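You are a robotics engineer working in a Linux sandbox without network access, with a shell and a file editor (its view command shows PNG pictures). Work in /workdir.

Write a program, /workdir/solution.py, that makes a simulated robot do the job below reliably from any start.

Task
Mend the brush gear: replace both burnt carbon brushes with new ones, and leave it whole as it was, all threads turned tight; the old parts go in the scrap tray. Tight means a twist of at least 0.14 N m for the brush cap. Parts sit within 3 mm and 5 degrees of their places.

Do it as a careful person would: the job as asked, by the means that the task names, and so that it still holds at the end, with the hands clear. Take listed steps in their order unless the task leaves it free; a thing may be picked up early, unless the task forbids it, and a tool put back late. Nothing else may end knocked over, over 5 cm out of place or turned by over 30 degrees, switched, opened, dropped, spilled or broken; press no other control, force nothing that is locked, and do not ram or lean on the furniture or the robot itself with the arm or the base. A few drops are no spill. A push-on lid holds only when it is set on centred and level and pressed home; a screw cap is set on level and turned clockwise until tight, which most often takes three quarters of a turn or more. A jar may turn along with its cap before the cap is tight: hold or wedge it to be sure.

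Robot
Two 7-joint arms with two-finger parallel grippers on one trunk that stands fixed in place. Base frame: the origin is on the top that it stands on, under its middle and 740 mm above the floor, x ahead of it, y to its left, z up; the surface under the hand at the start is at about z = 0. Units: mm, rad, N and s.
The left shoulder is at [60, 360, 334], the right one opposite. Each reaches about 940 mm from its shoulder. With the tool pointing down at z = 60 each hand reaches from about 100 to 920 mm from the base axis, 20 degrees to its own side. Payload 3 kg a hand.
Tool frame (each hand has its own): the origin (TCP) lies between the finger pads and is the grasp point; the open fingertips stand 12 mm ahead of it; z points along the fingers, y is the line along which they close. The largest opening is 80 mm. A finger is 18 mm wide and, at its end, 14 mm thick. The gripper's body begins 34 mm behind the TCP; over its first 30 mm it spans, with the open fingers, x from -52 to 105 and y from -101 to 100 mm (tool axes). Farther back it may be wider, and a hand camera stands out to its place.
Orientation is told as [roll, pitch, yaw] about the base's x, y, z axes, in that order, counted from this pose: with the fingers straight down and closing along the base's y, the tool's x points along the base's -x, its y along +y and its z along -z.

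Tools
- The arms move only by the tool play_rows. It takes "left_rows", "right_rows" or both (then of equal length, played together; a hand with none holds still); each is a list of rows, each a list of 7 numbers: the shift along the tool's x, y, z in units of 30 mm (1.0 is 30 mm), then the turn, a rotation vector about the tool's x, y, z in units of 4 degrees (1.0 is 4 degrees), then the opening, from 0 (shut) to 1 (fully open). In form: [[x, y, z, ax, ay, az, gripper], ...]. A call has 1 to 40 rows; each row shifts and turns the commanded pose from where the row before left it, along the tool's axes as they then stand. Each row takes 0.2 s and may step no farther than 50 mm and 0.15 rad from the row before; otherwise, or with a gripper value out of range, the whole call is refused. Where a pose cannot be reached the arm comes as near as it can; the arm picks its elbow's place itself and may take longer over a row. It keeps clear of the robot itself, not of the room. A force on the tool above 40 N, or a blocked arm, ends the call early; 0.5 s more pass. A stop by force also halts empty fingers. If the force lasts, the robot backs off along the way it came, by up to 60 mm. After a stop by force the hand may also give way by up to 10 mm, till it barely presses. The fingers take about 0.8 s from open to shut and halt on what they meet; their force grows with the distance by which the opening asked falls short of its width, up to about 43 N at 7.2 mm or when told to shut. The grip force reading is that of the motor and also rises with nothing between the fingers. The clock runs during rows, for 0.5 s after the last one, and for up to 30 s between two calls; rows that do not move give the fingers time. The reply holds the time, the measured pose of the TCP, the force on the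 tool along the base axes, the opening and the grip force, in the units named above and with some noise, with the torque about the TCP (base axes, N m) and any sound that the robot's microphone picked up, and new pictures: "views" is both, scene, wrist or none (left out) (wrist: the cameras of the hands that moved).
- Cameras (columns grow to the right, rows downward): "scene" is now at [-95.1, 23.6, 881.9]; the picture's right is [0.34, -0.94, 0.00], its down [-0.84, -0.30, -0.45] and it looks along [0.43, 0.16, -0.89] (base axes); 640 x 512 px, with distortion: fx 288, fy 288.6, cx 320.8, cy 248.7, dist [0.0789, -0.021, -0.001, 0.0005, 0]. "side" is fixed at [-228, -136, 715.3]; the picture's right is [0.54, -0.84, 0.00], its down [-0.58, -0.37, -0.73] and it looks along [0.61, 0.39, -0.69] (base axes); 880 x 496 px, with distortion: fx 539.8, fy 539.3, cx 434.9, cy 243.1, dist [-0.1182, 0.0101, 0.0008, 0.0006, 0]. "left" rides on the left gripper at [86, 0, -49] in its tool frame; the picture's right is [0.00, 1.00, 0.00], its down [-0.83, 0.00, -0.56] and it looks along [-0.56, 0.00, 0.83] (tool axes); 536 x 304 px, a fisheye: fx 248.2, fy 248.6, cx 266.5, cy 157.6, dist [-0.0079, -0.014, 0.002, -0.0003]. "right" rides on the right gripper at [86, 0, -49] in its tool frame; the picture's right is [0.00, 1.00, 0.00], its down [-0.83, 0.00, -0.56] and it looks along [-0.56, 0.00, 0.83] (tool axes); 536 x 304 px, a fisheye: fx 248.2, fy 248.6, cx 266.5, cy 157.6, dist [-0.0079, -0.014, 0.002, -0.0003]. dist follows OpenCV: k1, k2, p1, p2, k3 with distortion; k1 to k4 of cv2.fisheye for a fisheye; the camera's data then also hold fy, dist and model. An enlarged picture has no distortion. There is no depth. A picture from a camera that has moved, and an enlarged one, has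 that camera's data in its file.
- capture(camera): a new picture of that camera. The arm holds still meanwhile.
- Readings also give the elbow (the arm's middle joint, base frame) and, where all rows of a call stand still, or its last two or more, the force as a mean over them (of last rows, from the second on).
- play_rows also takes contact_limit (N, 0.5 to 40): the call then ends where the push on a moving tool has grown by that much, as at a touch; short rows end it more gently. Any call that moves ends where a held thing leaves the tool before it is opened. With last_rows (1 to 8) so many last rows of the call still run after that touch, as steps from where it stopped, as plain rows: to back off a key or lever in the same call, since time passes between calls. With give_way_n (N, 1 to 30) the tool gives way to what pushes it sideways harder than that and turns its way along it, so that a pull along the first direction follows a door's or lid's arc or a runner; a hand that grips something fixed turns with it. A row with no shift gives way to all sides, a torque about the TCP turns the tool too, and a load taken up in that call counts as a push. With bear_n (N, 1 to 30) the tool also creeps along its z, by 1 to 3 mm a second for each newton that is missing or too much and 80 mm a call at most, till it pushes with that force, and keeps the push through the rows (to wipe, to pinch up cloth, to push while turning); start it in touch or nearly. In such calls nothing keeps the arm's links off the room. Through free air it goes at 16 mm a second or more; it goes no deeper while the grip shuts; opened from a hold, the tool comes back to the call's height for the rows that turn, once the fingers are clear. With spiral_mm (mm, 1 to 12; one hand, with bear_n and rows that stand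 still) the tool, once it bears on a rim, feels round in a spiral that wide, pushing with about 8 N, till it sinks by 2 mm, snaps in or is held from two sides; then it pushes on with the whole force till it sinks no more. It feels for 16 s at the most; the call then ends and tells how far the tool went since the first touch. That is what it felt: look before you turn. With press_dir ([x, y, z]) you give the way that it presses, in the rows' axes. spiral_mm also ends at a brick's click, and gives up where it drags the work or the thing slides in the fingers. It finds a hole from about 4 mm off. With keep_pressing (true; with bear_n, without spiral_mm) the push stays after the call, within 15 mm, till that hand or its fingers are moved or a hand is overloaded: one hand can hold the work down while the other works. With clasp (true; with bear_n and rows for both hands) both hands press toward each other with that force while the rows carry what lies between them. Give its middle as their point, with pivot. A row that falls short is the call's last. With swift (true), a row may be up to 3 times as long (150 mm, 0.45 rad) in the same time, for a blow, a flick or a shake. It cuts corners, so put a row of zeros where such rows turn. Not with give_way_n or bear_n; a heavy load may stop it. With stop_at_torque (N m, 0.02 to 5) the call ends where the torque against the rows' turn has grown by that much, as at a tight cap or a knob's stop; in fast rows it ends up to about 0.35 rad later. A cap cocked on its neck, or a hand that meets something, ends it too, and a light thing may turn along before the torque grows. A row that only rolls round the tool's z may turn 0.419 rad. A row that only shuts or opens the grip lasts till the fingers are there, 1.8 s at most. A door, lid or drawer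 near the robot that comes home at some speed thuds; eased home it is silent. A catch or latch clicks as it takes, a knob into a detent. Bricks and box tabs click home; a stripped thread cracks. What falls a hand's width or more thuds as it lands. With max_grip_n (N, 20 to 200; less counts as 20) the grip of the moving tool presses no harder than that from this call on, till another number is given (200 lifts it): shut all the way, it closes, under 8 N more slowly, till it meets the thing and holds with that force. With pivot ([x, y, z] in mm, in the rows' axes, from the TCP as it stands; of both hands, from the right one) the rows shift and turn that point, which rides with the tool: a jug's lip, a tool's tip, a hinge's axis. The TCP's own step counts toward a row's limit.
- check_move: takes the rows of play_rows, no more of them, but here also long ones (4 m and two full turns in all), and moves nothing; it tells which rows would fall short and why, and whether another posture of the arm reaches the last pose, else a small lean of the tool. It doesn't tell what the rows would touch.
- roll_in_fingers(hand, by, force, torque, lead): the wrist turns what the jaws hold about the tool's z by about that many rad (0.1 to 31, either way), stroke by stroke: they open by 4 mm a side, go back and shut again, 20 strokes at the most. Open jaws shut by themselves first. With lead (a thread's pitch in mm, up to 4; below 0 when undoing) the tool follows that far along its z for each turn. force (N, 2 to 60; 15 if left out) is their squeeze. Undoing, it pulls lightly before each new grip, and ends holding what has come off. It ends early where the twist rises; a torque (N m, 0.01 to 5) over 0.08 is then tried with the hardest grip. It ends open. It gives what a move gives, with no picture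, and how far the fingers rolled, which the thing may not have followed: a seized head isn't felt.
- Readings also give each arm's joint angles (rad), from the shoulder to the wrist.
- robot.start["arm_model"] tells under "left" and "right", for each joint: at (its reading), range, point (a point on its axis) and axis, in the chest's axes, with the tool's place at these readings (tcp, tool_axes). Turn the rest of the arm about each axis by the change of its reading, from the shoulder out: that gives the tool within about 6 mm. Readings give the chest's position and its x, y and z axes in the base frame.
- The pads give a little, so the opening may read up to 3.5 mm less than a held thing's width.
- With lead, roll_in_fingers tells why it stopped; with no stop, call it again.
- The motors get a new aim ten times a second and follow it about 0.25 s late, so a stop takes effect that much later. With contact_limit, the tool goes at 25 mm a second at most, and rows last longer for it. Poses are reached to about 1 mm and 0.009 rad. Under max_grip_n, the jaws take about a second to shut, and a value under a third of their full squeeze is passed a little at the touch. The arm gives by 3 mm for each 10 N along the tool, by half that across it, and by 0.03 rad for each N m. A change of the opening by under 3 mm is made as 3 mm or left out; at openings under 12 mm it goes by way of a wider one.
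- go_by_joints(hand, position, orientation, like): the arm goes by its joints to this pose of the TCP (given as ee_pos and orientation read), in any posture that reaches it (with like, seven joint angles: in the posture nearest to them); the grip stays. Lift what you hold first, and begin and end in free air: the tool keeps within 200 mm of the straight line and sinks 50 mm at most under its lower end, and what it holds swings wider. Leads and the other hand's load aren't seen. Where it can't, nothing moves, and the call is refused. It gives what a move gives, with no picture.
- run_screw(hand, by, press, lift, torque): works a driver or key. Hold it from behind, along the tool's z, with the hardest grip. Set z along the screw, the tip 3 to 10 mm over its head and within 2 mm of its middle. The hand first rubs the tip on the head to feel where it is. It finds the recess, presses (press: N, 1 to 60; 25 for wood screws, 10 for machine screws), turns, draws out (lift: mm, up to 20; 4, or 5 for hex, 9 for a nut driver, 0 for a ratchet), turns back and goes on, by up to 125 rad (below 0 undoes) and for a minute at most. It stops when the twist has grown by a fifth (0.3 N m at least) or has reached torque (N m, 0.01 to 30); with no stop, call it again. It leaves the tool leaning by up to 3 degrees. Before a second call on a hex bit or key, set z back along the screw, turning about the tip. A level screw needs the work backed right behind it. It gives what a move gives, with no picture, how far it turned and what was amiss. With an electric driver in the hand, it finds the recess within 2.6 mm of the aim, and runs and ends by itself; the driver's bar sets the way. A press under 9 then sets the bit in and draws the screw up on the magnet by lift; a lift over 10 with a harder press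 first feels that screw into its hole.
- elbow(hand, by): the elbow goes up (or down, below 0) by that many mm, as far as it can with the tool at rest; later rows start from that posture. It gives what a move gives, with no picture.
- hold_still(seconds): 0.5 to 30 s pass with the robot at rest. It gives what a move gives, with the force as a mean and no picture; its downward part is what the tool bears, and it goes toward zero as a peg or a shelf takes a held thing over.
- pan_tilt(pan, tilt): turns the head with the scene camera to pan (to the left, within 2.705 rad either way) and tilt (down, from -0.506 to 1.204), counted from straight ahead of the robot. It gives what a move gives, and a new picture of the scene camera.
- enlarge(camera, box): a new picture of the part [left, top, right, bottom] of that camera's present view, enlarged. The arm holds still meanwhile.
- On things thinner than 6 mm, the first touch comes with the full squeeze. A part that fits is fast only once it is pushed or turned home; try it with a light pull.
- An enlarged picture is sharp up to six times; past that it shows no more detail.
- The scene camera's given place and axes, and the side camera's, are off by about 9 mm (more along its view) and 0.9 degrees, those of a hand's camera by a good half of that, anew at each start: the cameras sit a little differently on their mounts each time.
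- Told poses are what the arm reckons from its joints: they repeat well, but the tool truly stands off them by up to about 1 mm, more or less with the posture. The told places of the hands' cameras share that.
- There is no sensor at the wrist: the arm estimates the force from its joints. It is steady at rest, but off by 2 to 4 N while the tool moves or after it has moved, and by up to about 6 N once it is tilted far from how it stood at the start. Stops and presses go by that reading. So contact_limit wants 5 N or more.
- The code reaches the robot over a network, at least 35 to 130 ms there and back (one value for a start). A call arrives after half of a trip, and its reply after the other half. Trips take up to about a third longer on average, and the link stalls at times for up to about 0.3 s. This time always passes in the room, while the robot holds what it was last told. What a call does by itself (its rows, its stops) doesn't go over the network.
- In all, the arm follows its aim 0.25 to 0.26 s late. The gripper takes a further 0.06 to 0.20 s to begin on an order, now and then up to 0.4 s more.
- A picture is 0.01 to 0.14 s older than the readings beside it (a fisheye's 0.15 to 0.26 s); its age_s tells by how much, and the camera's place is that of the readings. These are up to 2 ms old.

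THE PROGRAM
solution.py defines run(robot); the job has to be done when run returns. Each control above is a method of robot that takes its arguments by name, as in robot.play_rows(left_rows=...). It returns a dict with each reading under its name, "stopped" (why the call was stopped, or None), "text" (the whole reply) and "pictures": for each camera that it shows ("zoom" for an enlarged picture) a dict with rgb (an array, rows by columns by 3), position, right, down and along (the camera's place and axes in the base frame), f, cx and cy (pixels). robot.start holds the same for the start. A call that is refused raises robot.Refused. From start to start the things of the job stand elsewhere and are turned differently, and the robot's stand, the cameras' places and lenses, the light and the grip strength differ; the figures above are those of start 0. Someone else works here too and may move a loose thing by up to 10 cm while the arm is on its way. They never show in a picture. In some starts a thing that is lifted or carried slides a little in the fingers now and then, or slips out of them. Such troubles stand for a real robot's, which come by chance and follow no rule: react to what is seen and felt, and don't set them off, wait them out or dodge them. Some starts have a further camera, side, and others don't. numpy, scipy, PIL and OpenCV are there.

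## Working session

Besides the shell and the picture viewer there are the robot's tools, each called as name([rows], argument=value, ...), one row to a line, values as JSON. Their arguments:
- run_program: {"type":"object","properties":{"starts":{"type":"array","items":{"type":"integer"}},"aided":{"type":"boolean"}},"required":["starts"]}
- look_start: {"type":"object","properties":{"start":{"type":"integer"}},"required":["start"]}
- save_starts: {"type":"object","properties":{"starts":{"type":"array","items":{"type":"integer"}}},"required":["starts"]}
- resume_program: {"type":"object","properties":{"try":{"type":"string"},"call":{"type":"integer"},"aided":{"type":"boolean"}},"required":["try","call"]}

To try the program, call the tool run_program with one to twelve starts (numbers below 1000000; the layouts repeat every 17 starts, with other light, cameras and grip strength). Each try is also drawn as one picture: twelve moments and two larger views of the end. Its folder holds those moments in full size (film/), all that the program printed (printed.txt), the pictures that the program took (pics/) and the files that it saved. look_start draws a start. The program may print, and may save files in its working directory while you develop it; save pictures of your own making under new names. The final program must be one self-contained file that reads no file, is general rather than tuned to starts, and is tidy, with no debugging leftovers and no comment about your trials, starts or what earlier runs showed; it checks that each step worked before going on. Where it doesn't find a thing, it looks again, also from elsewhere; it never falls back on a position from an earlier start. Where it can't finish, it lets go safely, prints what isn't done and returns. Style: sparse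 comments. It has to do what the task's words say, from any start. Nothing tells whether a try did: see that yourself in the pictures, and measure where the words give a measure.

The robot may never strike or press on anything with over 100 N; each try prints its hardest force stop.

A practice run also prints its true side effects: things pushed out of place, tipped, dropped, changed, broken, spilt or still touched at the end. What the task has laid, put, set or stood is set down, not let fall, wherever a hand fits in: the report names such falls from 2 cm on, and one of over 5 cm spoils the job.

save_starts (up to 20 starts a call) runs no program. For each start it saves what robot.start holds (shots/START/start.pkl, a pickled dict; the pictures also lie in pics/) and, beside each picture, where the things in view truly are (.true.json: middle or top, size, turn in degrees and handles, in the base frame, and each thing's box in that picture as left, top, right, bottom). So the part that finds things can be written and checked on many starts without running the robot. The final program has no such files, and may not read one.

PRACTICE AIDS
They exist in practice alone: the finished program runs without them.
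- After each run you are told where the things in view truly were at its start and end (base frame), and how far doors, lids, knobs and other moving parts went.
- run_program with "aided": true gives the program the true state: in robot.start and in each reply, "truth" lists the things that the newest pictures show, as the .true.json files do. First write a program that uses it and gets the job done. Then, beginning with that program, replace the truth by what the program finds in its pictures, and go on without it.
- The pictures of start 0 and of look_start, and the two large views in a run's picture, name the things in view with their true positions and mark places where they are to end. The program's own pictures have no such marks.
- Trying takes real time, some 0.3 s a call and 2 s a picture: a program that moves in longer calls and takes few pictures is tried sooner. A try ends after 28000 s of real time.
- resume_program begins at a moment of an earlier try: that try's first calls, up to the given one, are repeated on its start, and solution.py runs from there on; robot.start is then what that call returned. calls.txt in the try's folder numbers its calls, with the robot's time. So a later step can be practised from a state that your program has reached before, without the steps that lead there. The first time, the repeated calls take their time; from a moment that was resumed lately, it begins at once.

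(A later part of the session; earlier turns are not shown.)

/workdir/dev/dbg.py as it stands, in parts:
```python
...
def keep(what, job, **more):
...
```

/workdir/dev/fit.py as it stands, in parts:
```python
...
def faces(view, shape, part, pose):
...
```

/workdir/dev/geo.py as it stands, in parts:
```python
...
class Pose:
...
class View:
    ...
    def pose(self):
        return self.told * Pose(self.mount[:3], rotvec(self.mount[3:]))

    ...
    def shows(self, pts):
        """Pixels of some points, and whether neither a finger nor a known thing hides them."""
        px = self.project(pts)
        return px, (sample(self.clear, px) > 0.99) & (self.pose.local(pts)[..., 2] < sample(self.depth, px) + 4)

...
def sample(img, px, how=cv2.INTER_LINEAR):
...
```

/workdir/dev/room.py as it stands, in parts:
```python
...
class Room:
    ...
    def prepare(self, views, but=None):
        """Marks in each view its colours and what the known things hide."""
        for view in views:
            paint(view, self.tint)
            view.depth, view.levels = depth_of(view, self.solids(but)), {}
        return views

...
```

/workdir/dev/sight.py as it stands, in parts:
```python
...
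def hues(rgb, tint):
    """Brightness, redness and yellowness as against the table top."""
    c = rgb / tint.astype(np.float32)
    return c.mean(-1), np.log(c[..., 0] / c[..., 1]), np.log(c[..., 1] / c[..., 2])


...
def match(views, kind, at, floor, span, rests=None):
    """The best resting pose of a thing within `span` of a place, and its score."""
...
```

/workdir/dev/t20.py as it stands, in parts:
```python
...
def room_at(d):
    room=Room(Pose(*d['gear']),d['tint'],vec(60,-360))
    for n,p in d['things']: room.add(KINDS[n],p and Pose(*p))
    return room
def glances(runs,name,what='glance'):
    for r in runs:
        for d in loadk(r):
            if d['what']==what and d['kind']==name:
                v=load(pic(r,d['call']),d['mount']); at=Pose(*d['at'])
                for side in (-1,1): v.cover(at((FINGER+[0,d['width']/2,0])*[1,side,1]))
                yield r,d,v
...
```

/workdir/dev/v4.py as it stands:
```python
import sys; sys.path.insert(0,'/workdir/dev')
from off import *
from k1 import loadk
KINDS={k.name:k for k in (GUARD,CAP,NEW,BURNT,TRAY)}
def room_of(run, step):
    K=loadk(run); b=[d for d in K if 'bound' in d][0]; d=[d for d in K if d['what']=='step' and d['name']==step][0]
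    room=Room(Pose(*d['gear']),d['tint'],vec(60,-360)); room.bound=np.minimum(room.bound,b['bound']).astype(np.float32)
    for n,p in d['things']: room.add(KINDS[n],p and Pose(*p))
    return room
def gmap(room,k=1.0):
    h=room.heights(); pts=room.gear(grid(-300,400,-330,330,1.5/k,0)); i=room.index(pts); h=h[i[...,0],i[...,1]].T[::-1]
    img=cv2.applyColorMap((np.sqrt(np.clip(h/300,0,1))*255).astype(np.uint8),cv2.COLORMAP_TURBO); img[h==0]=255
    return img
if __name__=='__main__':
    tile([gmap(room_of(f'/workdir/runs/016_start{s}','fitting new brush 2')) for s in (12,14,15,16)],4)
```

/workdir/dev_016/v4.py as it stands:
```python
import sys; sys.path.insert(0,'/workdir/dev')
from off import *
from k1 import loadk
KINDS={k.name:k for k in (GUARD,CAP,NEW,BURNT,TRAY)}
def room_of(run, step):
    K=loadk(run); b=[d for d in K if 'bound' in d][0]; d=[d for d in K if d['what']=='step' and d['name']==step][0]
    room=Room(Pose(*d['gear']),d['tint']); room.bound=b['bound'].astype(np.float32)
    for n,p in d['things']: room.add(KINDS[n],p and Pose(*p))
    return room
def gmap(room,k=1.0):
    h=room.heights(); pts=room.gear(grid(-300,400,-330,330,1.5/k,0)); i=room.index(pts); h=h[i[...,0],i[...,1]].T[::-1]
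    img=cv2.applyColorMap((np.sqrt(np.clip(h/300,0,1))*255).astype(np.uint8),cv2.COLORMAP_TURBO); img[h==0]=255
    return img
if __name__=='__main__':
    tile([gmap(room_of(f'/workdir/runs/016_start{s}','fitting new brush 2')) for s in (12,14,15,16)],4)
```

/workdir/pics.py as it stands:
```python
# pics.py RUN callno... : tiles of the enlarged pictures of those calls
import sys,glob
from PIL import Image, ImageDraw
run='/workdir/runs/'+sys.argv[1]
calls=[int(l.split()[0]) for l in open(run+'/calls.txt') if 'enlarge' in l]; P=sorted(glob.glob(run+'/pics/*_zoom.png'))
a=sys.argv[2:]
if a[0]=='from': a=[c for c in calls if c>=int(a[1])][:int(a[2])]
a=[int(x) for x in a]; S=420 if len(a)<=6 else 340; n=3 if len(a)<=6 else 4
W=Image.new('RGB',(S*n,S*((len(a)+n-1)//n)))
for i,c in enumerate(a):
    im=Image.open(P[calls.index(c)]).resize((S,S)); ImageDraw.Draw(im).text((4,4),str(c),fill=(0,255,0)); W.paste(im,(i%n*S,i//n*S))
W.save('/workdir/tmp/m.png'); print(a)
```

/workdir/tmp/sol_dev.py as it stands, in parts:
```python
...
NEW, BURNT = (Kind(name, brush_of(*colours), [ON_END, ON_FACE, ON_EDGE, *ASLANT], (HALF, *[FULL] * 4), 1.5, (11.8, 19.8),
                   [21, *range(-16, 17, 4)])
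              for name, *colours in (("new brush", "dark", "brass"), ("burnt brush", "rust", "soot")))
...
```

View /workdir/tmp/m.png

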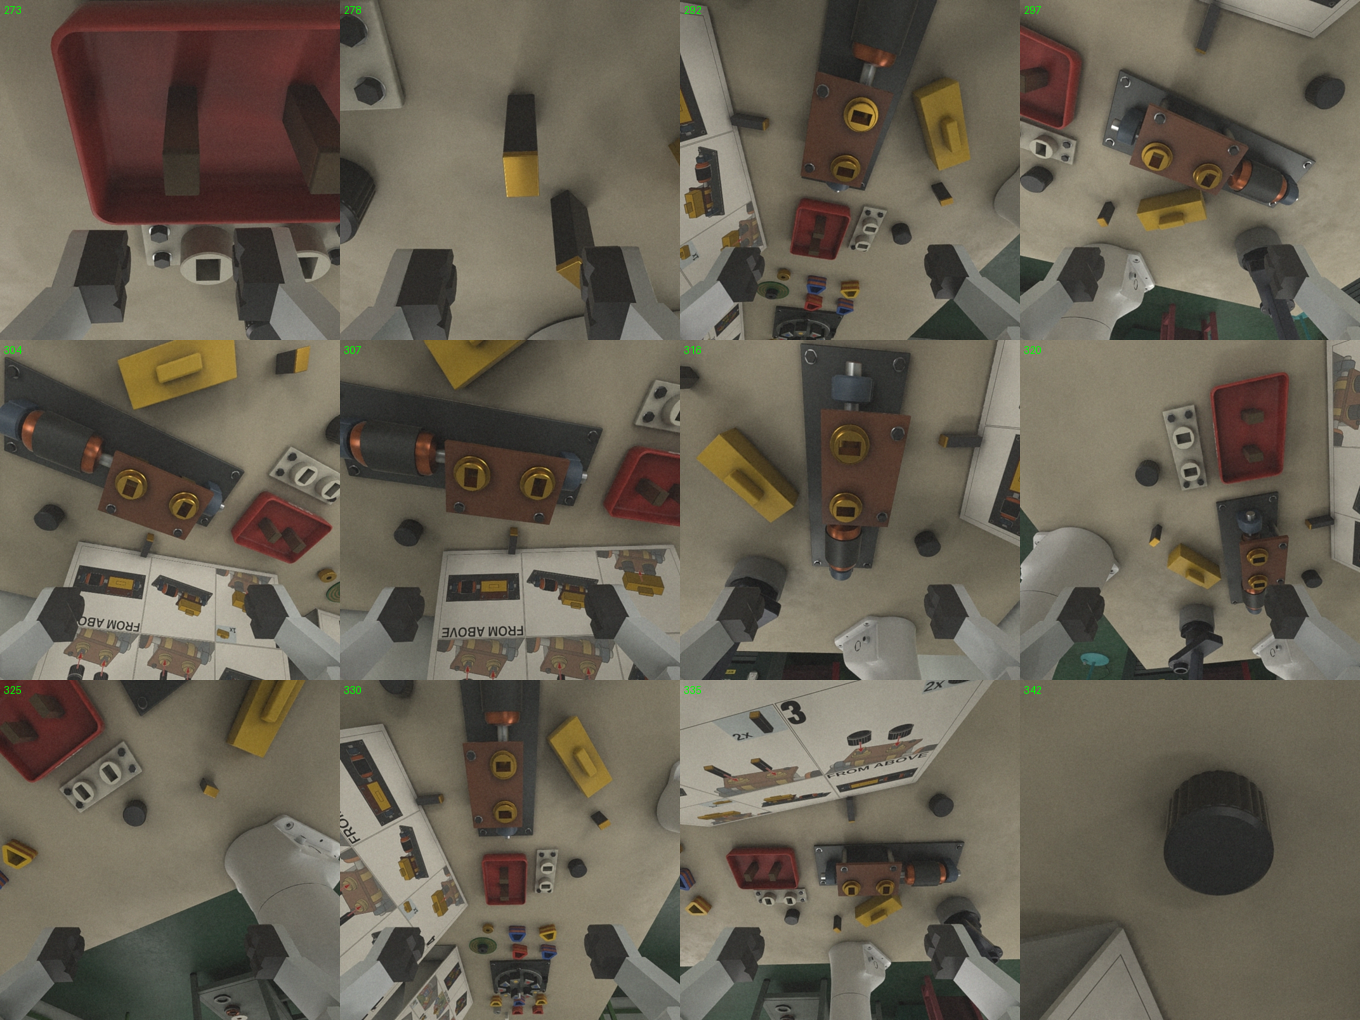

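```bash
cd /workdir; for r in 165 167; do echo "=== $r"; tac runs/068_start$r/log.txt | sed '/^FOUND/q' | tac | grep -v '^    seed' | cut -c1-230 | head -48; done; python pics.py 068_start168 from 170 6
```

```text
=== 165
FOUND burnt brush [198.2 111.    6. ] yaw9.7 z[-29. -96.   0.]  
NOTE review brush cap [250. 202.  14.] 0.8552588821992249
NOTE review scrap tray [485.8 211.3   0. ] 0.868965262598188
NOTE review new brush [296.6 246.8  23. ] 0.8100617367452525
NOTE grips 120
  t546.3 n6 p[189.1 114.2 213. ] y-16.8 p-12.0 w58.0 f[ 1.1 -0.8  1.3] tz0.13 e[  80. -274.  649.] j0.2,-0.3,0.8 
  t547.9 n5 p[189.  114.4  61.3] y-16.8 p-12.0 w58.0 f[ 0.8 -0.6 -0.3] tz0.0 e[ 109. -173.  597.] j0.0,-0.5,0.4 
GLANCE 355 burnt brush [198.2 111.    6. ] yaw9.7 z[-29. -96.   0.] -> [198.1 111.2   6. ] yaw-107.1 z[-29. -96.   0.] 0.64 
  t550.0 n1 p[192.  113.4  44.2] y-17.1 p-12.0 w58.0 f[ 0.3 -0.4  1.1] tz0.02 e[ 107. -160.  588.] j-0.1,-0.5,0.4 
  t552.1 n7 p[197.6 110.7  14.9] y-17.1 p-12.0 w58.0 f[ 1.1 -0.2  1.3] tz0.01 e[  84. -134.  569.] j-0.2,-0.3,0.3 {'contact_limit': 12}
  t554.0 n2 p[197.6 110.7  14.9] y-17.1 p-12.0 w45.1 f[ 1.3 -0.1  1.6] tz0.01 e[  84. -134.  569.] j-0.2,-0.3,0.3 {'max_grip_n': 200}
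  t555.3 n3 p[197.7 110.9  26.7] y-17.1 p-12.0 w45.1 f[ 1.5 -1.3 -0.9] tz0.08 e[  72. -140.  576.] j-0.3,-0.2,0.3 
  t557.2 n5 p[238.7 125.1 149.3] y-17.1 p-10.3 w45.1 f[ 0.3 -0.4  0.3] tz0.11 e[  80. -214.  626.] j-0.4,-0.2,0.6 
  t559.0 n5 p[444.8 197.3 150.3] y-17.1 p-1.7 w45.1 f[ 0.5  0.1 -0.3] tz0.13 e[ 165. -134.  546.] j-0.3,0.2,0.8 
  t560.5 n4 p[485.8 211.5 150.2] y-17.1 p-0.0 w45.1 f[-0.5  0.  -0.3] tz-0.01 e[ 191. -124.  518.] j-0.3,0.2,0.9 
GLANCE 364 scrap tray [485.8 211.3   0. ] yaw34.3 z[  0.   0. 100.] -> [483.3 213.3   0. ] yaw34.5 z[  0.   0. 100.] 0.84 
Traceback (most recent call last):
  File "solution.py", line 1902, in run
    step()
    ~~~~^^
  File "solution.py", line 1773, in scrap
    self.insist(brush, attempt)
    ~~~~~~~~~~~^^^^^^^^^^^^^^^^
  File "solution.py", line 1587, in insist
    return action()
  File "solution.py", line 1769, in attempt
    self.park(None, self.as_held(), [(3 * math.dist(at, best), self.tray.pose(at)) for at in places])
    ~~~~~~~~~^^^^^^^^^^^^^^^^^^^^^^^^^^^^^^^^^^^^^^^^^^^^^^^^^^^^^^^^^^^^^^^^^^^^^^^^^^^^^^^^^^^^^^^^
  File "solution.py", line 1522, in park
    raise Trouble(f"there is no room to set a {self.held.kind.name} down")
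<run_path>.Trouble: there is no room to set a burnt brush down

  t565.7 n6 p[398.6 187.8 150.5] y30.9 p-2.9 w45.1 f[0.3 0.9 0.1] tz0.13 e[ 158. -160.  573.] j-0.2,0.1,0.7 
  t567.5 n6 p[312.4 164.1 150.4] y78.9 p-5.7 w45.1 f[ 1.6 -0.3 -0.5] tz0.05 e[ 143. -201.  607.] j0.0,0.0,0.6 
  t569.4 n6 p[225.6 140.6 150.1] y126.9 p-8.6 w45.1 f[ 0.3  1.2 -0.4] tz0.1 e[ 127. -230.  626.] j0.3,0.1,0.5 
  t571.4 n6 p[138.7 116.3 150.2] y174.9 p-11.5 w45.1 f[ 0.7 -0.4 -1.4] tz0.19 e[ 109. -244.  636.] j0.5,0.2,0.6 
  t573.2 n6 p[123.8 112.5  42.5] y182.9 p-12.0 w45.1 f[ 0.8 -0.1 -0.7] tz0.15 e[ 150. -174.  587.] j0.4,0.1,0.4 
  t574.7 n4 p[124.  112.4  26.3] y182.9 p-12.0 w45.1 f[ 0.1 -0.7 -0.3] tz0.08 e[ 156. -163.  577.] j0.4,0.1,0.3 {'contact_limit': 8}
  t577.4 n16 p[124.6 112.9  14.8] y182.9 p-12.0 w45.1 f[ 1.6 -0.3  1.4] tz0.06 e[ 160. -156.  569.] j0.4,0.0,0.3 {'contact_limit': 6} stopped in row 10 (right hand): the force on the tool changed by as much as was asked
  t578.5 n1 p[124.6 112.9  14.7] y182.9 p-12.0 w63.0 f[ 1.2 -0.7  0.7] tz0.06 e[ 160. -156.  569.] j0.4,0.0,0.3 
  t579.5 n2 p[133.4 112.7  53.4] y182.9 p-12.0 w63.0 f[ 0.5 -0.3 -1.3] tz-0.02 e[ 152. -182.  592.] j0.4,0.1,0.4 
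  t580.8 n1 p[133.4 112.7  53.5] y182.9 p-12.0 w80.0 f[ 0.4 -0.5 -1.2] tz-0.03 e[ 152. -182.  592.] j0.4,0.1,0.4 
  t583.7 n11 p[132.9 111.7 261.2] y182.9 p-12.0 w80.0 f[ 1.5  0.6 -0.2] tz0.07 e[  55. -303.  656.] j0.6,0.3,1.0 
=== 167
FOUND new brush [303.7  43.4  80. ] yaw43.7 z[ 29. -96.   0.]  
NOTE review guard [304.  -86.   19.4] 0.834728344193633
NOTE grips 0
NOTE grips 152
  t611.9 n6 p[299.1  43.7 201.6] y24.5 p0.0 w73.8 f[-1.5 -1.8  0.6] tz-0.03 e[  95. -296.  652.] j0.3,0.0,0.7 
  t613.5 n5 p[303.1  43.  135.1] y32.1 p0.0 w73.8 f[-0.3 -0.8  0. ] tz0.03 e[ 129. -258.  637.] j0.1,-0.0,0.5 
GLANCE 413 new brush [303.7  43.4  80. ] yaw43.7 z[ 29. -96.   0.] -> [301.7  42.2  85.5] yaw-162.6 z[ 30. -95.   0.] 0.54 
  t616.3 n1 p[302.3  42.4 117. ] y32.4 p0.0 w73.8 f[ 0.  -0.5  0.3] tz0.02 e[ 138. -248.  631.] j0.1,-0.1,0.5 
  t618.3 n7 p[301.6  42.6  86.9] y32.4 p0.0 w73.8 f[-0.4 -1.8  1.3] tz0.04 e[ 153. -229.  618.] j0.1,-0.1,0.4 {'contact_limit': 12}
  t620.3 n2 p[301.5  42.5  86.9] y32.4 p0.0 w47.9 f[-0.5 -1.7  1.6] tz0.03 e[ 153. -229.  618.] j0.1,-0.1,0.4 {'max_grip_n': 200}
Traceback (most recent call last):
  File "solution.py", line 1902, in run
    step()
    ~~~~^^
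  File "solution.py", line 1833, in fit_brush
    self.mount(brush, push_in, rad(25))
    ~~~~~~~~~~^^^^^^^^^^^^^^^^^^^^^^^^^
  File "solution.py", line 1807, in mount
    self.insist(thing, persist)
    ~~~~~~~~~~~^^^^^^^^^^^^^^^^
  File "solution.py", line 1587, in insist
    return action()
  File "solution.py", line 1799, in persist
    self.fetch(thing, lean)
    ~~~~~~~~~~^^^^^^^^^^^^^
  File "solution.py", line 1575, in fetch
    if not (self.pick_up(thing) if upright(thing.pose) else self.turn_up(thing)):
                                                            ~~~~~~~~~~~~^^^^^^^
  File "solution.py", line 1566, in turn_up
    if not self.park(self.slanted_grips, self.as_held(), perches + self.table_places()):
           ~~~~~~~~~^^^^^^^^^^^^^^^^^^^^^^^^^^^^^^^^^^^^^^^^^^^^^^^^^^^^^^^^^^^^^^^^^^^
  File "solution.py", line 1522, in park
    raise Trouble(f"there is no room to set a {self.held.kind.name} down")
<run_path>.Trouble: there is no room to set a new brush down

  t651.3 n19 p[301.5  42.5  86.9] y32.4 p0.0 w47.9 f[-0.7 -1.4  1.5] tz-0.05 e[ 153. -229.  618.] j0.1,-0.1,0.4 {'contact_limit': 6} stopped in row 2 (right hand): the force on the tool changed by as much as was asked
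  t652.4 n1 p[301.5  42.5  86.8] y32.4 p0.0 w66.1 f[-0.7 -1.3  1.2] tz-0.04 e[ 153. -229.  618.] j0.1,-0.1,0.4 
  t654.8 n9 p[301.5  42.  259.9] y32.4 p0.0 w66.1 f[ 0.3 -0.8 -0.9] tz-0.16 e[  73. -324.  658.] j0.2,0.0,0.8 
[173, 178, 185, 190, 195, 201]
```

View /workdir/tmp/m.png

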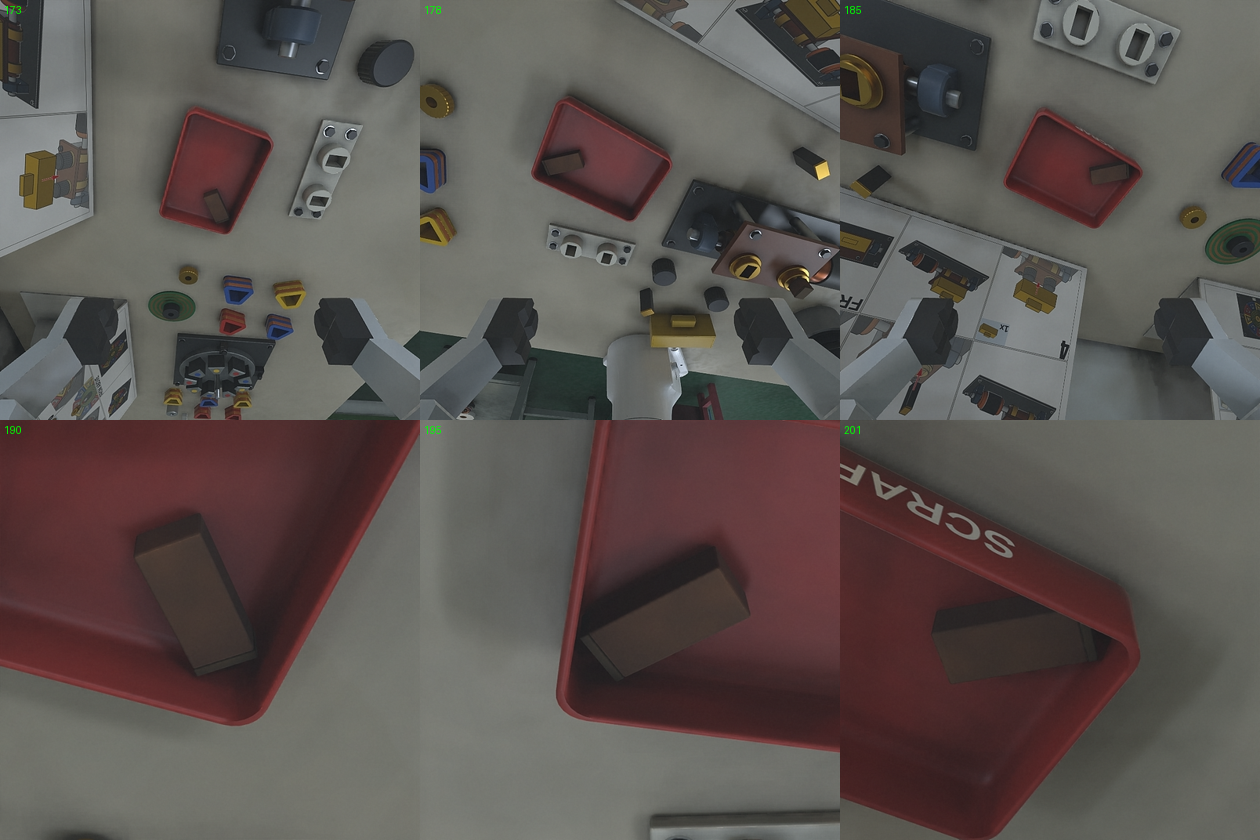

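```bash
cd /workdir/dev; cat t20.py; cat off.py | head -60; sed -n '/test\|TEST DROP (.scrapping burnt brush 1/,$p' ../runs/068_start162/log.txt | sed -n '/^FOUND burnt/,/^FOUND burnt/p' | grep -v '^    seed' | cut -c1-200 | head -50
```

```text
import sys; sys.path.insert(0,'/workdir/dev')
from v4 import *
def room_at(d):
    room=Room(Pose(*d['gear']),d['tint'],vec(60,-360))
    for n,p in d['things']: room.add(KINDS[n],p and Pose(*p))
    return room
def glances(runs,name,what='glance'):
    for r in runs:
        for d in loadk(r):
            if d['what']==what and d['kind']==name:
                v=load(pic(r,d['call']),d['mount']); at=Pose(*d['at'])
                for side in (-1,1): v.cover(at((FINGER+[0,d['width']/2,0])*[1,side,1]))
                yield r,d,v
R18=sorted(glob.glob('/workdir/runs/018_*'))
if __name__=='__main__':
  P=lambda x:np.percentile(x,[5,50,95]).round(2)
  for r,d,v in glances(R18,'burnt brush'):
    pose=Pose(*d['pose'])
    tr=[t for t in d['truth'] if t['name']=='burnt carbon brush' and 'centre' in t and np.linalg.norm(pose.p-t['centre'])<4]
    if not tr: continue
    H=np.dstack(hues(v.soft,d['tint']))
    s=r[-7:]
    for part in BURNT.shape:
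        pts=faces(v,BURNT.shape,part,pose); pts=pts[(abs(pts[:,0])<4)]
        px,ok=v.shows(pose(pts)); h=sample(H,px[ok]); s+=f' | {P(h[:,0])[1]} r{P(h[:,1])} y{P(h[:,2])}'
    pts=pose(grid(-30,31,-25,26,3,-23).reshape(-1,3)); pts=pts[abs(pose.local(pts)[:,0])>10]
    px,ok=v.shows(pts); h=sample(H,px[ok]); s+=f' | tray r{P(h[:,1])} y{P(h[:,2])}'
    print(s)
# offline helpers
import json, glob, os, re, sys, time
import numpy as np, cv2
for f in os.environ.get('PARTS','geo fit shapes coarse calib sight room arm').split():
    exec(open(f'/workdir/dev/{f}.py').read())
np.set_printoptions(suppress=True, precision=2, linewidth=200)
def load(png, mount=None):
    d=json.load(open(png[:-4]+'.json')); d['rgb']=cv2.imread(png)[...,::-1]
    return View(d, mount)
def draw(view, shape, pose, img=None, k=2, col=(0,255,0)):
    if img is None: img=cv2.resize(np.ascontiguousarray(view.pic['rgb'][...,::-1]),None,fx=k,fy=k,interpolation=cv2.INTER_CUBIC)
    pts,px,n,s=outline(view,shape,pose)
    for p in px: cv2.circle(img,tuple(((p+0.5)*k*16-8).astype(int)),16,col,-1,cv2.LINE_AA,4)
    return img
def tile(ims,cols,out='/workdir/tmp/m.png'):
    h=max(i.shape[0] for i in ims); w=max(i.shape[1] for i in ims)
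    ims=[cv2.copyMakeBorder(i,0,h-i.shape[0],0,w-i.shape[1],0) for i in ims]
    while len(ims)%cols: ims.append(np.zeros_like(ims[0]))
    cv2.imwrite(out,np.vstack([np.hstack(ims[k:k+cols]) for k in range(0,len(ims),cols)]))
GC={1:(325.3,99),2:(325.3,99),4:(325.3,99),9:(325.3,99),5:(254.6,28.3),3:(219.2,-7.1)}
def gear_true(s): return flat(*GC.get(s%17,(290,63.6)),0,rad(45))
FINGER = np.array([(x, y, z) for x in (-10, 10) for y, z in ((0, 13), (15, 13), (50, -34), (8, -34), (0, -10))], float)
LENS=Pose([86,0,-49],Rotation.from_matrix(np.column_stack([[0,1,0],[-0.828,0,-0.5605],[-0.5605,0,0.828]])).as_matrix())
def wrist(png,m,width=80):
    v=load(png,m); at=v.told*LENS.inv(); v.at=at
    for side in (-1,1): v.cover(at((FINGER+[0,width/2,0])*[1,side,1]))
    return v
BR={0:[(179,134,23,-106),(239,246,23,113)],1:[(231,426,23,59),(340,293,23,44)],2:[(259,173,23,34),(384,428,23,-92)],3:[(94,56,23,-133),(189,81,23,163)],4:[(225,216,23,-112),(255,184,23,30)],5:[(134,94,23,109),(252,280,23,91)],6:[(184,124,23,146),(294,317,23,-151)],7:[(159,182,23,-9),(529,237,23,172)],8:[(156,149,23,9),(394,89,31,41)],9:[(215,138,23,-101),(330,239,23,-20)],10:[(215,248,23,82),(275,221,23,-135)],11:[(232,167,23,140),(460,364,23,-171)],12:[(296,248,23,165),(406,158,6,85)],13:[(327,311,23,62),(430,430,23,156)],14:[(164,131,23,95),(399,200,6,-172)],15:[(241,256,23,0),(382,-24,23,-84)],16:[(154,131,23,-133),(326,-24,23,0)]}
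S14=[35,36,37,41,42,44,45,46,47,48,49,50]
import pickle
def setup(s):
    m,p,yaw=pickle.load(open('/workdir/tmp/cal14.pkl','rb'))[s]
    fs=sorted(glob.glob(f'/workdir/runs/014_start{s}/pics/*zoom.png'))
    vs=[wrist(f,m) for f in fs[1:]]
    tint=np.median(np.vstack([v.soft[:380][v.clear[:380]>0] for v in vs[2:6]]),0)
    G=flat(*p,yaw)
    room=Room(G,tint); room.add(GUARD,G); room.prepare(vs)
    return [v for v in vs if v.f<400],[v for v in vs if v.f>=400],room
LOG=[]
def trace_seed(kind,rest,at,m,pose,score): LOG.append(f'{rest}@{at[0]:.0f},{at[1]:.0f}:{m:.2f}>{score:.2f}')
def hmap(room,k=2,but=None):
    h=room.heights(but)[50:320,100:380]
    img=cv2.applyColorMap((np.sqrt(np.clip(h/300,0,1))*255).astype(np.uint8),cv2.COLORMAP_TURBO); img[h==0]=255
    return cv2.resize(img[::-1,::-1],None,fx=k,fy=k,interpolation=cv2.INTER_NEAREST)
def pic(run,call):
    calls=[int(l.split()[0]) for l in open(run+'/calls.txt') if 'enlarge' in l]
    fs=sorted(glob.glob(run+'/pics/*zoom.png'),key=lambda f:int(f.split('/')[-1].split('_')[0]))
    return fs[calls.index(call)]
FOUND burnt brush [448.8 206.6  10. ] yaw63.8 z[-90.  44.   0.]  
NOTE review scrap tray [517.6 226.8   0. ] 0.888813156916037
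NOTE review new brush [330.6 238.6  23. ] 0.7790691280894476
NOTE grips 16
  t407.2 n4 p[452.9 214.  136.7] y33.8 p12.0 w75.5 f[-3.   2.6  1.1] tz0.32 e[ 208. -119.  497.] j-0.2,0.2,1.2 
  t408.6 n4 p[453.1 213.9  61.8] y33.8 p12.0 w75.5 f[ 0.3  1.  -0.6] tz0.11 e[ 219. -104.  461.] j-0.1,0.2,1.1 
GLANCE 268 burnt brush [448.8 206.6  10. ] yaw63.8 z[-90.  44.   0.] -> [447.4 206.3  10. ] yaw-115.8 z[-90.  44.   0.] 0.55 
  t410.4 n1 p[449.2 212.2  44.8] y34.2 p12.0 w75.5 f[-2.7  2.   0.5] tz0.22 e[ 219. -102.  456.] j-0.1,0.2,1.1 
  t412.5 n7 p[443.7 208.   14.3] y34.2 p12.0 w75.5 f[-0.7  0.8  1.4] tz0.29 e[221. -98. 444.] j-0.1,0.2,1.0 {'contact_limit': 12}
  t414.1 n2 p[443.8 208.1  14.4] y34.2 p12.0 w11.8 f[-0.7  0.2  1.5] tz0.19 e[221. -98. 443.] j-0.1,0.2,1.0 {'max_grip_n': 200}
  t415.3 n3 p[443.4 207.6  28.7] y34.2 p12.0 w11.8 f[-1.2  0.9  0.1] tz0.15 e[216. -99. 452.] j-0.1,0.2,1.0 
  t417.0 n5 p[480.5 217.1 149.5] y34.2 p6.0 w11.8 f[ 0.   1.  -0.4] tz0.09 e[ 210. -123.  502.] j-0.2,0.2,1.1 
  t418.4 n4 p[517.1 226.  149.8] y34.2 p-0.0 w11.8 f[-1.8  1.6 -1.1] tz0.12 e[ 218. -121.  491.] j-0.2,0.2,1.0 
GLANCE 276 scrap tray [517.6 226.8   0. ] yaw132.1 z[  0.   0. 100.] -> [534.5 238.3   0. ] yaw127.7 z[  0.   0. 100.] 0.83 
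  t420.7 n5 p[538.8 221.  149.5] y-3.3 p7.4 w11.8 f[-1.5  1.   0.5] tz0.26 e[ 236. -114.  458.] j-0.3,0.3,1.2 
  t422.1 n4 p[550.7 218.  149.4] y-25.8 p11.8 w11.8 f[-2.6  2.8  1. ] tz0.1 e[ 245. -120.  455.] j-0.3,0.4,1.2 
  t423.4 n4 p[551.3 218.2  46.4] y-25.8 p11.8 w11.8 f[-1.2  0.9  0.9] tz0.15 e[ 258. -109.  401.] j-0.2,0.5,1.1 
  t425.0 n5 p[550.3 218.1  30.2] y-25.8 p11.8 w11.8 f[-1.   2.3  1.7] tz0.33 e[ 259. -108.  392.] j-0.2,0.5,1.1 {'contact_limit': 8}
  t427.9 n16 p[550.4 218.4  18.5] y-25.8 p11.8 w11.8 f[-1.7  0.1  2.2] tz0.14 e[ 261. -107.  383.] j-0.2,0.5,1.1 {'contact_limit': 6} stopped in row 11 (right hand): the force on the tool changed by a
  t429.1 n1 p[549.7 218.   18.5] y-25.8 p11.8 w30.0 f[-2.3  1.2  2.2] tz0.11 e[ 260. -107.  384.] j-0.2,0.5,1.0 
  t430.1 n2 p[557.  214.9  57.2] y-25.8 p11.8 w30.0 f[-3.2  1.8  1.5] tz0.02 e[ 260. -112.  406.] j-0.2,0.5,1.1 
GLANCE 286 burnt brush [550.4 217.7  14. ] yaw-25.8 z[44. 90. -0.] -> [562.8 211.3  14. ] yaw-115.1 z[-91.  42.   0.] 0.20 
NOTE LOST a burnt brush is not where it was set down
  t432.4 n1 p[557.2 214.9  57.2] y-25.8 p11.8 w79.5 f[-3.4  1.5  1.2] tz0.0 e[ 260. -112.  406.] j-0.2,0.5,1.1 
LOST burnt brush [550.4 217.7  14. ] yaw-25.8 z[44. 90. -0.]  
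  t434.1 n5 p[556.7 213.6 249.6] y-25.8 p11.8 w79.5 f[-1.   1.8  0.6] tz0.09 e[ 247. -136.  481.] j-0.2,0.4,1.4 
  t435.7 n5 p[541.3 199.4 251.1] y4.4 p7.1 w79.5 f[-2.1  2.2 -0.5] tz0.21 e[ 228. -139.  506.] j-0.2,0.3,1.3 
  t437.2 n5 p[520.9 182.  250.2] y42.1 p1.2 w79.5 f[ 1.2  0.2 -1.2] tz0.21 e[ 206. -162.  549.] j-0.2,0.1,1.1 
  t438.6 n4 p[517.2 178.6 249.9] y49.7 p-0.0 w79.5 f[-0.7  2.6  0.1] tz0.03 e[ 203. -168.  557.] j-0.1,0.1,1.1 
  t440.7 n6 p[538.4 173.9 250. ] y95.8 p-0.0 w79.5 f[-1.4  1.4  0. ] tz0.13 e[ 225. -177.  548.] j0.0,0.0,1.1 
  t442.4 n5 p[554.8 170.  249.7] y134.3 p-0.0 w79.5 f[1.  1.5 1.3] tz0.08 e[ 238. -181.  541.] j0.1,-0.1,1.1 
  t444.0 n5 p[562.  168.6 250.3] y149.7 p-0.0 w79.5 f[-0.7  2.7  0.5] tz0.19 e[ 245. -184.  537.] j0.1,-0.1,1.1 
  t446.1 n6 p[545.9 182.8 250.6] y102.7 p-0.0 w79.5 f[-0.8  0.8  0.3] tz0.12 e[ 231. -171.  538.] j0.0,-0.0,1.1 
  t447.6 n5 p[532.3 194.  250.5] y63.6 p0.0 w79.5 f[-2.5  3.5  0.6] tz0.15 e[ 216. -159.  538.] j-0.1,0.1,1.1 
  t449.2 n5 p[518.8 205.  250.1] y24.5 p0.0 w79.5 f[0.3 2.  1.3] tz0.07 e[ 204. -149.  537.] j-0.2,0.1,1.1 
  t450.9 n5 p[505.9 216.9 249.9] y-14.7 p0.0 w79.5 f[0.2 0.5 2. ] tz0.0 e[ 190. -136.  533.] j-0.3,0.2,1.2 
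  t452.5 n5 p[500.3 220.8 250.3] y-30.3 p0.0 w79.5 f[-0.5  2.9  0.9] tz0.16 e[ 184. -133.  533.] j-0.4,0.2,1.2 
NOTE on seat 0.005147570278359074 0
  t472.3 n4 p[359.5 123.1 248.6] y-34.1 p0.0 w79.5 f[-0.2  1.4 -0.4] tz0.18 e[ 113. -240.  633.] j-0.4,0.1,0.9 
  t473.6 n4 p[324.7  98.9 228.7] y-35.1 p0.0 w79.5 f[-0.2  2.2  2. ] tz0.2 e[ 106. -262.  642.] j-0.4,0.0,0.8 
  t475.7 n6 p[324.4  98.9 229.6] y-3.9 p0.0 w79.5 f[-0.3  1.6  3.4] tz0.11 e[ 107. -263.  643.] j-0.3,0.0,0.8 
  t477.5 n6 p[325.1  99.2 230.4] y42.9 p0.0 w79.5 f[-2.9  1.9  1.1] tz0.05 e[ 108. -265.  643.] j-0.3,0.0,0.8 
  t479.2 n6 p[325.1  99.2 230.1] y89.7 p-0.0 w79.5 f[-0.5  1.   1.9] tz0.08 e[ 109. -265.  643.] j-0.2,0.0,0.8 
  t481.0 n6 p[324.6  98.9 229.8] y136.4 p-0.0 w79.5 f[0.4 0.3 1.3] tz0.05 e[ 111. -265.  643.] j-0.1,0.0,0.8 
  t482.6 n5 p[324.3  99.1 229.6] y175.4 p-0.0 w79.5 f[-2.1  1.  -1.2] tz0.08 e[ 112. -266.  642.] j-0.1,0.0,0.8 
  t484.2 n5 p[324.7  99.2 230.2] y214.4 p-0.0 w79.5 f[-2.5  1.2  1.4] tz0.14 e[ 113. -267.  643.] j-0.0,0.0,0.8 
  t485.8 n5 p[324.5  99.3 230.1] y229.9 p-0.0 w79.5 f[-0.4  1.6  0.4] tz0.13 e[ 113. -267.  643.] j-0.0,0.0,0.8 
  t487.9 n6 p[375.2 211.1 290.5] y222.4 p-0.0 w79.5 f[1.2 0.9 1.6] tz0.18 e[ 143. -194.  603.] j-0.1,0.0,1.1 
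  t489.8 n6 p[425.5 323.1 290.9] y214.9 p-0.0 w79.5 f[1.  1.5 0.4] tz0.1 e[194. -99. 477.] j-0.1,0.1,1.4 
  t492.0 n6 p[376.8 312.3 291.5] y167.8 p-0.0 w79.5 f[1.6 1.6 1.8] tz0.06 e[ 154. -115.  528.] j-0.2,0.1,1.3 
```

```bash
cd /workdir/dev; cat > t80.py <<'X'
from t20 import *
P=lambda x:np.percentile(x,[10,50,90]).round(2) if len(x) else None
runs=sorted(glob.glob('/workdir/runs/06[158]_*')+glob.glob('/workdir/runs/05[67]_*'))
for r,d,v in glances([r for r in runs if os.path.exists(r+'/keep.pkl')],'burnt brush'):
    room=room_at(d); pose=Pose(*d['pose'])
    me=[t for t in room.things if t.kind is BURNT and t.pose and np.linalg.norm(t.pose.p-pose.p)<1]
    room.prepare([v],me[0] if me else None)
    found,score=match([v],BURNT,pose.p*[1,1,0],pose(BURNT.corners)[:,2].min(),12)
    if found is None or pose.p[2]>60: continue
    H=np.dstack(hues(v.soft,d['tint']))
    s=r[-12:]+f' {d["call"]} z{found.p[2]:.0f} {score:.2f}'
    for part in BURNT.shape:
        pts=faces(v,BURNT.shape,part,found)
        px,ok=v.shows(found(pts)); h=sample(H,px[ok]); s+=f' | {sample(v.colour[part.colour],px[ok]).mean():.2f} l{P(h[:,0])} r{P(h[:,1])} y{P(h[:,2])}' if ok.any() else ''
    if score<0.55: print(s)
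X
python t80.py 2>&1 | cut -c1-220 | head -50
```

```text
056_start111 158 z27 0.51 | 0.92 l[0.35 0.36 0.4 ] r[0.08 0.12 0.16] y[-0.19 -0.13 -0.1 ] | 0.80 l[0.39 0.52 0.53] r[0.04 0.06 0.07] y[-0.09 -0.03 -0.01]
056_start111 179 z27 0.50 | 0.97 l[0.35 0.38 0.4 ] r[0.1  0.16 0.19] y[-0.16 -0.12 -0.09] | 0.92 l[0.39 0.5  0.52] r[0.05 0.07 0.07] y[-0.07 -0.02 -0.  ]
056_start112 157 z27 0.50 | 1.00 l[0.37 0.4  0.46] r[0.12 0.19 0.21] y[-0.19 -0.15 -0.08] | 0.81 l[0.45 0.56 0.58] r[0.03 0.05 0.09] y[-0.08 -0.06 -0.04]
056_start112 177 z27 0.51 | 0.97 l[0.39 0.43 0.49] r[0.1  0.16 0.2 ] y[-0.2  -0.14 -0.09] | 0.85 l[0.48 0.61 0.63] r[0.04 0.04 0.08] y[-0.08 -0.05 -0.04]
056_start113 159 z27 0.42 | 0.96 l[0.37 0.4  0.45] r[0.1  0.16 0.21] y[-0.19 -0.15 -0.11] | 0.74 l[0.44 0.58 0.61] r[0.02 0.05 0.1 ] y[-0.08 -0.07 -0.02]
056_start113 179 z27 0.49 | 0.99 l[0.42 0.44 0.5 ] r[0.11 0.13 0.18] y[-0.19 -0.16 -0.08] | 0.85 l[0.47 0.61 0.62] r[0.05 0.07 0.08] y[-0.08 -0.04 -0.03]
056_start115 183 z27 0.50 | 0.96 l[0.36 0.37 0.43] r[0.1  0.15 0.21] y[-0.15 -0.13 -0.06] | 0.94 l[0.43 0.51 0.54] r[0.04 0.05 0.09] y[-0.07 -0.03 -0.01]
057_start122 181 z27 0.50 | 0.76 l[0.32 0.38 0.4 ] r[0.06 0.14 0.2 ] y[-0.12 -0.1  -0.04] | 0.99 l[0.41 0.58 0.6 ] r[0.04 0.06 0.08] y[-0.04  0.03  0.05]
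057_start131 231 z27 0.54 | 0.89 l[0.33 0.36 0.39] r[0.09 0.12 0.17] y[-0.12 -0.07 -0.02] | 1.00 l[0.37 0.5  0.52] r[0.05 0.07 0.09] y[-0.01  0.02  0.04]
068_start162 264 z10 0.47 | 0.79 l[0.5  0.53 0.64] r[0.15 0.18 0.23] y[-0.01  0.03  0.07] | 1.00 l[0.45 0.46 0.6 ] r[0.04 0.06 0.08] y[-0.01  0.01  0.06]
068_start162 286 z14 0.23 | 0.38 l[0.56 0.65 0.68] r[0.16 0.21 0.22] y[-0.    0.04  0.05] | 0.99 l[0.5  0.51 0.62] r[0.07 0.08 0.09] y[-0.05 -0.03  0.04]
068_start162 343 z14 0.38 | 0.75 l[0.39 0.42 0.64] r[0.1  0.14 0.24] y[-0.09 -0.07  0.07] | 0.86 l[0.38 0.4  0.59] r[0.05 0.06 0.08] y[-0.07 -0.04  0.06]
068_start162 385 z27 0.48 | 0.96 l[0.47 0.5  0.56] r[0.13 0.16 0.2 ] y[-0.08 -0.03  0.01] | 1.00 l[0.53 0.65 0.66] r[0.07 0.07 0.09] y[0.02 0.05 0.07]
068_start163 252 z27 0.54 | 0.97 l[0.36 0.39 0.44] r[0.13 0.18 0.23] y[-0.11 -0.06  0.01] | 1.00 l[0.43 0.54 0.56] r[0.05 0.07 0.08] y[0.02 0.04 0.05]
068_start163 273 z27 0.51 | 0.95 l[0.36 0.4  0.45] r[0.09 0.17 0.21] y[-0.11 -0.05 -0.02] | 0.99 l[0.42 0.54 0.57] r[0.06 0.07 0.11] y[-0.    0.03  0.06]
068_start164 202 z27 0.52 | 0.97 l[0.34 0.38 0.42] r[0.14 0.19 0.25] y[-0.06 -0.02  0.01] | 0.99 l[0.43 0.52 0.55] r[0.05 0.07 0.11] y[0.03 0.05 0.08]
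068_start166 185 z27 0.55 | 0.95 l[0.35 0.38 0.42] r[0.09 0.14 0.17] y[-0.13 -0.1  -0.04] | 1.00 l[0.4  0.51 0.53] r[0.05 0.06 0.07] y[-0.03  0.01  0.03]
068_start166 205 z27 0.49 | 0.85 l[0.38 0.41 0.47] r[0.08 0.15 0.19] y[-0.13 -0.1  -0.03] | 1.00 l[0.45 0.54 0.56] r[0.06 0.06 0.07] y[-0.03  0.01  0.03]
068_start168 190 z10 0.23 | 0.67 l[0.45 0.58 0.61] r[0.17 0.19 0.22] y[-0.04  0.03  0.05] | 1.00 l[0.48 0.5  0.52] r[0.05 0.08 0.08] y[0.   0.   0.03]
068_start168 195 z10 0.30 | 0.74 l[0.34 0.55 0.6 ] r[0.09 0.17 0.2 ] y[-0.11  0.01  0.04] | 0.68 l[0.33 0.48 0.51] r[0.02 0.04 0.06] y[-0.11 -0.03  0.  ]
068_start168 201 z10 0.34 | 1.00 l[0.4  0.49 0.52] r[0.11 0.17 0.19] y[-0.06  0.01  0.04] | 0.75 l[0.42 0.43 0.57] r[0.05 0.07 0.45] y[-0.03 -0.01  0.01]
068_start168 254 z10 0.30 | 0.86 l[0.43 0.55 0.58] r[0.17 0.19 0.21] y[-0.04  0.02  0.04] | 0.80 l[0.42 0.48 0.49] r[0.05 0.07 0.22] y[-0.06 -0.    0.02]
068_start168 259 z10 0.32 | 0.80 l[0.34 0.56 0.6 ] r[0.11 0.17 0.2 ] y[-0.1   0.    0.05] | 0.65 l[0.32 0.47 0.51] r[0.02 0.04 0.06] y[-0.12 -0.02  0.  ]
068_start168 265 z10 0.30 | 0.95 l[0.38 0.47 0.5 ] r[0.09 0.16 0.18] y[-0.07  0.01  0.04] | 0.75 l[0.4  0.41 0.54] r[0.04 0.06 0.41] y[-0.05 -0.02 -0.01]
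068_start168 307 z10 0.24 | 0.64 l[0.46 0.6  0.63] r[0.17 0.19 0.2 ] y[-0.05  0.02  0.05] | 0.80 l[0.44 0.52 0.53] r[0.05 0.06 0.2 ] y[-0.06  0.    0.02]
068_start168 312 z10 0.33 | 0.86 l[0.34 0.54 0.59] r[0.12 0.18 0.21] y[-0.1   0.02  0.04] | 0.91 l[0.39 0.49 0.5 ] r[0.04 0.05 0.07] y[-0.05 -0.01 -0.  ]
068_start168 318 z10 0.28 | 0.83 l[0.45 0.56 0.59] r[0.11 0.17 0.19] y[-0.06  0.02  0.05] | 0.75 l[0.47 0.49 0.63] r[0.06 0.07 0.41] y[-0.04 -0.01  0.  ]
068_start169 233 z27 0.53 | 0.93 l[0.3  0.34 0.38] r[0.17 0.25 0.29] y[-0.12 -0.05  0.03] | 0.90 l[0.4  0.55 0.59] r[0.05 0.08 0.13] y[0.   0.06 0.08]
068_start169 253 z27 0.40 | 0.87 l[0.27 0.3  0.33] r[0.17 0.23 0.31] y[-0.09 -0.01  0.02] | 0.73 l[0.32 0.48 0.49] r[0.07 0.09 0.19] y[0.03 0.05 0.09]
```

```bash
cd /workdir; for r in 165 169 162; do echo == $r; grep -B3 -A1 -i "force on the tool \(was\|went\|rose\|exceed\)\|above 40\|too high\|overload" runs/068_start$r/log.txt | cut -c1-250 | head -40; done; grep -h "stopped in row" runs/068_start165/log.txt | sed 's/.*stopped in row [0-9]*//' | cut -c1-120 | sort | uniq -c
```

```text
== 165
== 169
== 162
      5  (right hand): the force on the tool changed by as much as was asked
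      4  (right hand): the force on the tool passed its limit at 40 N (the readings are from after the stop)
```

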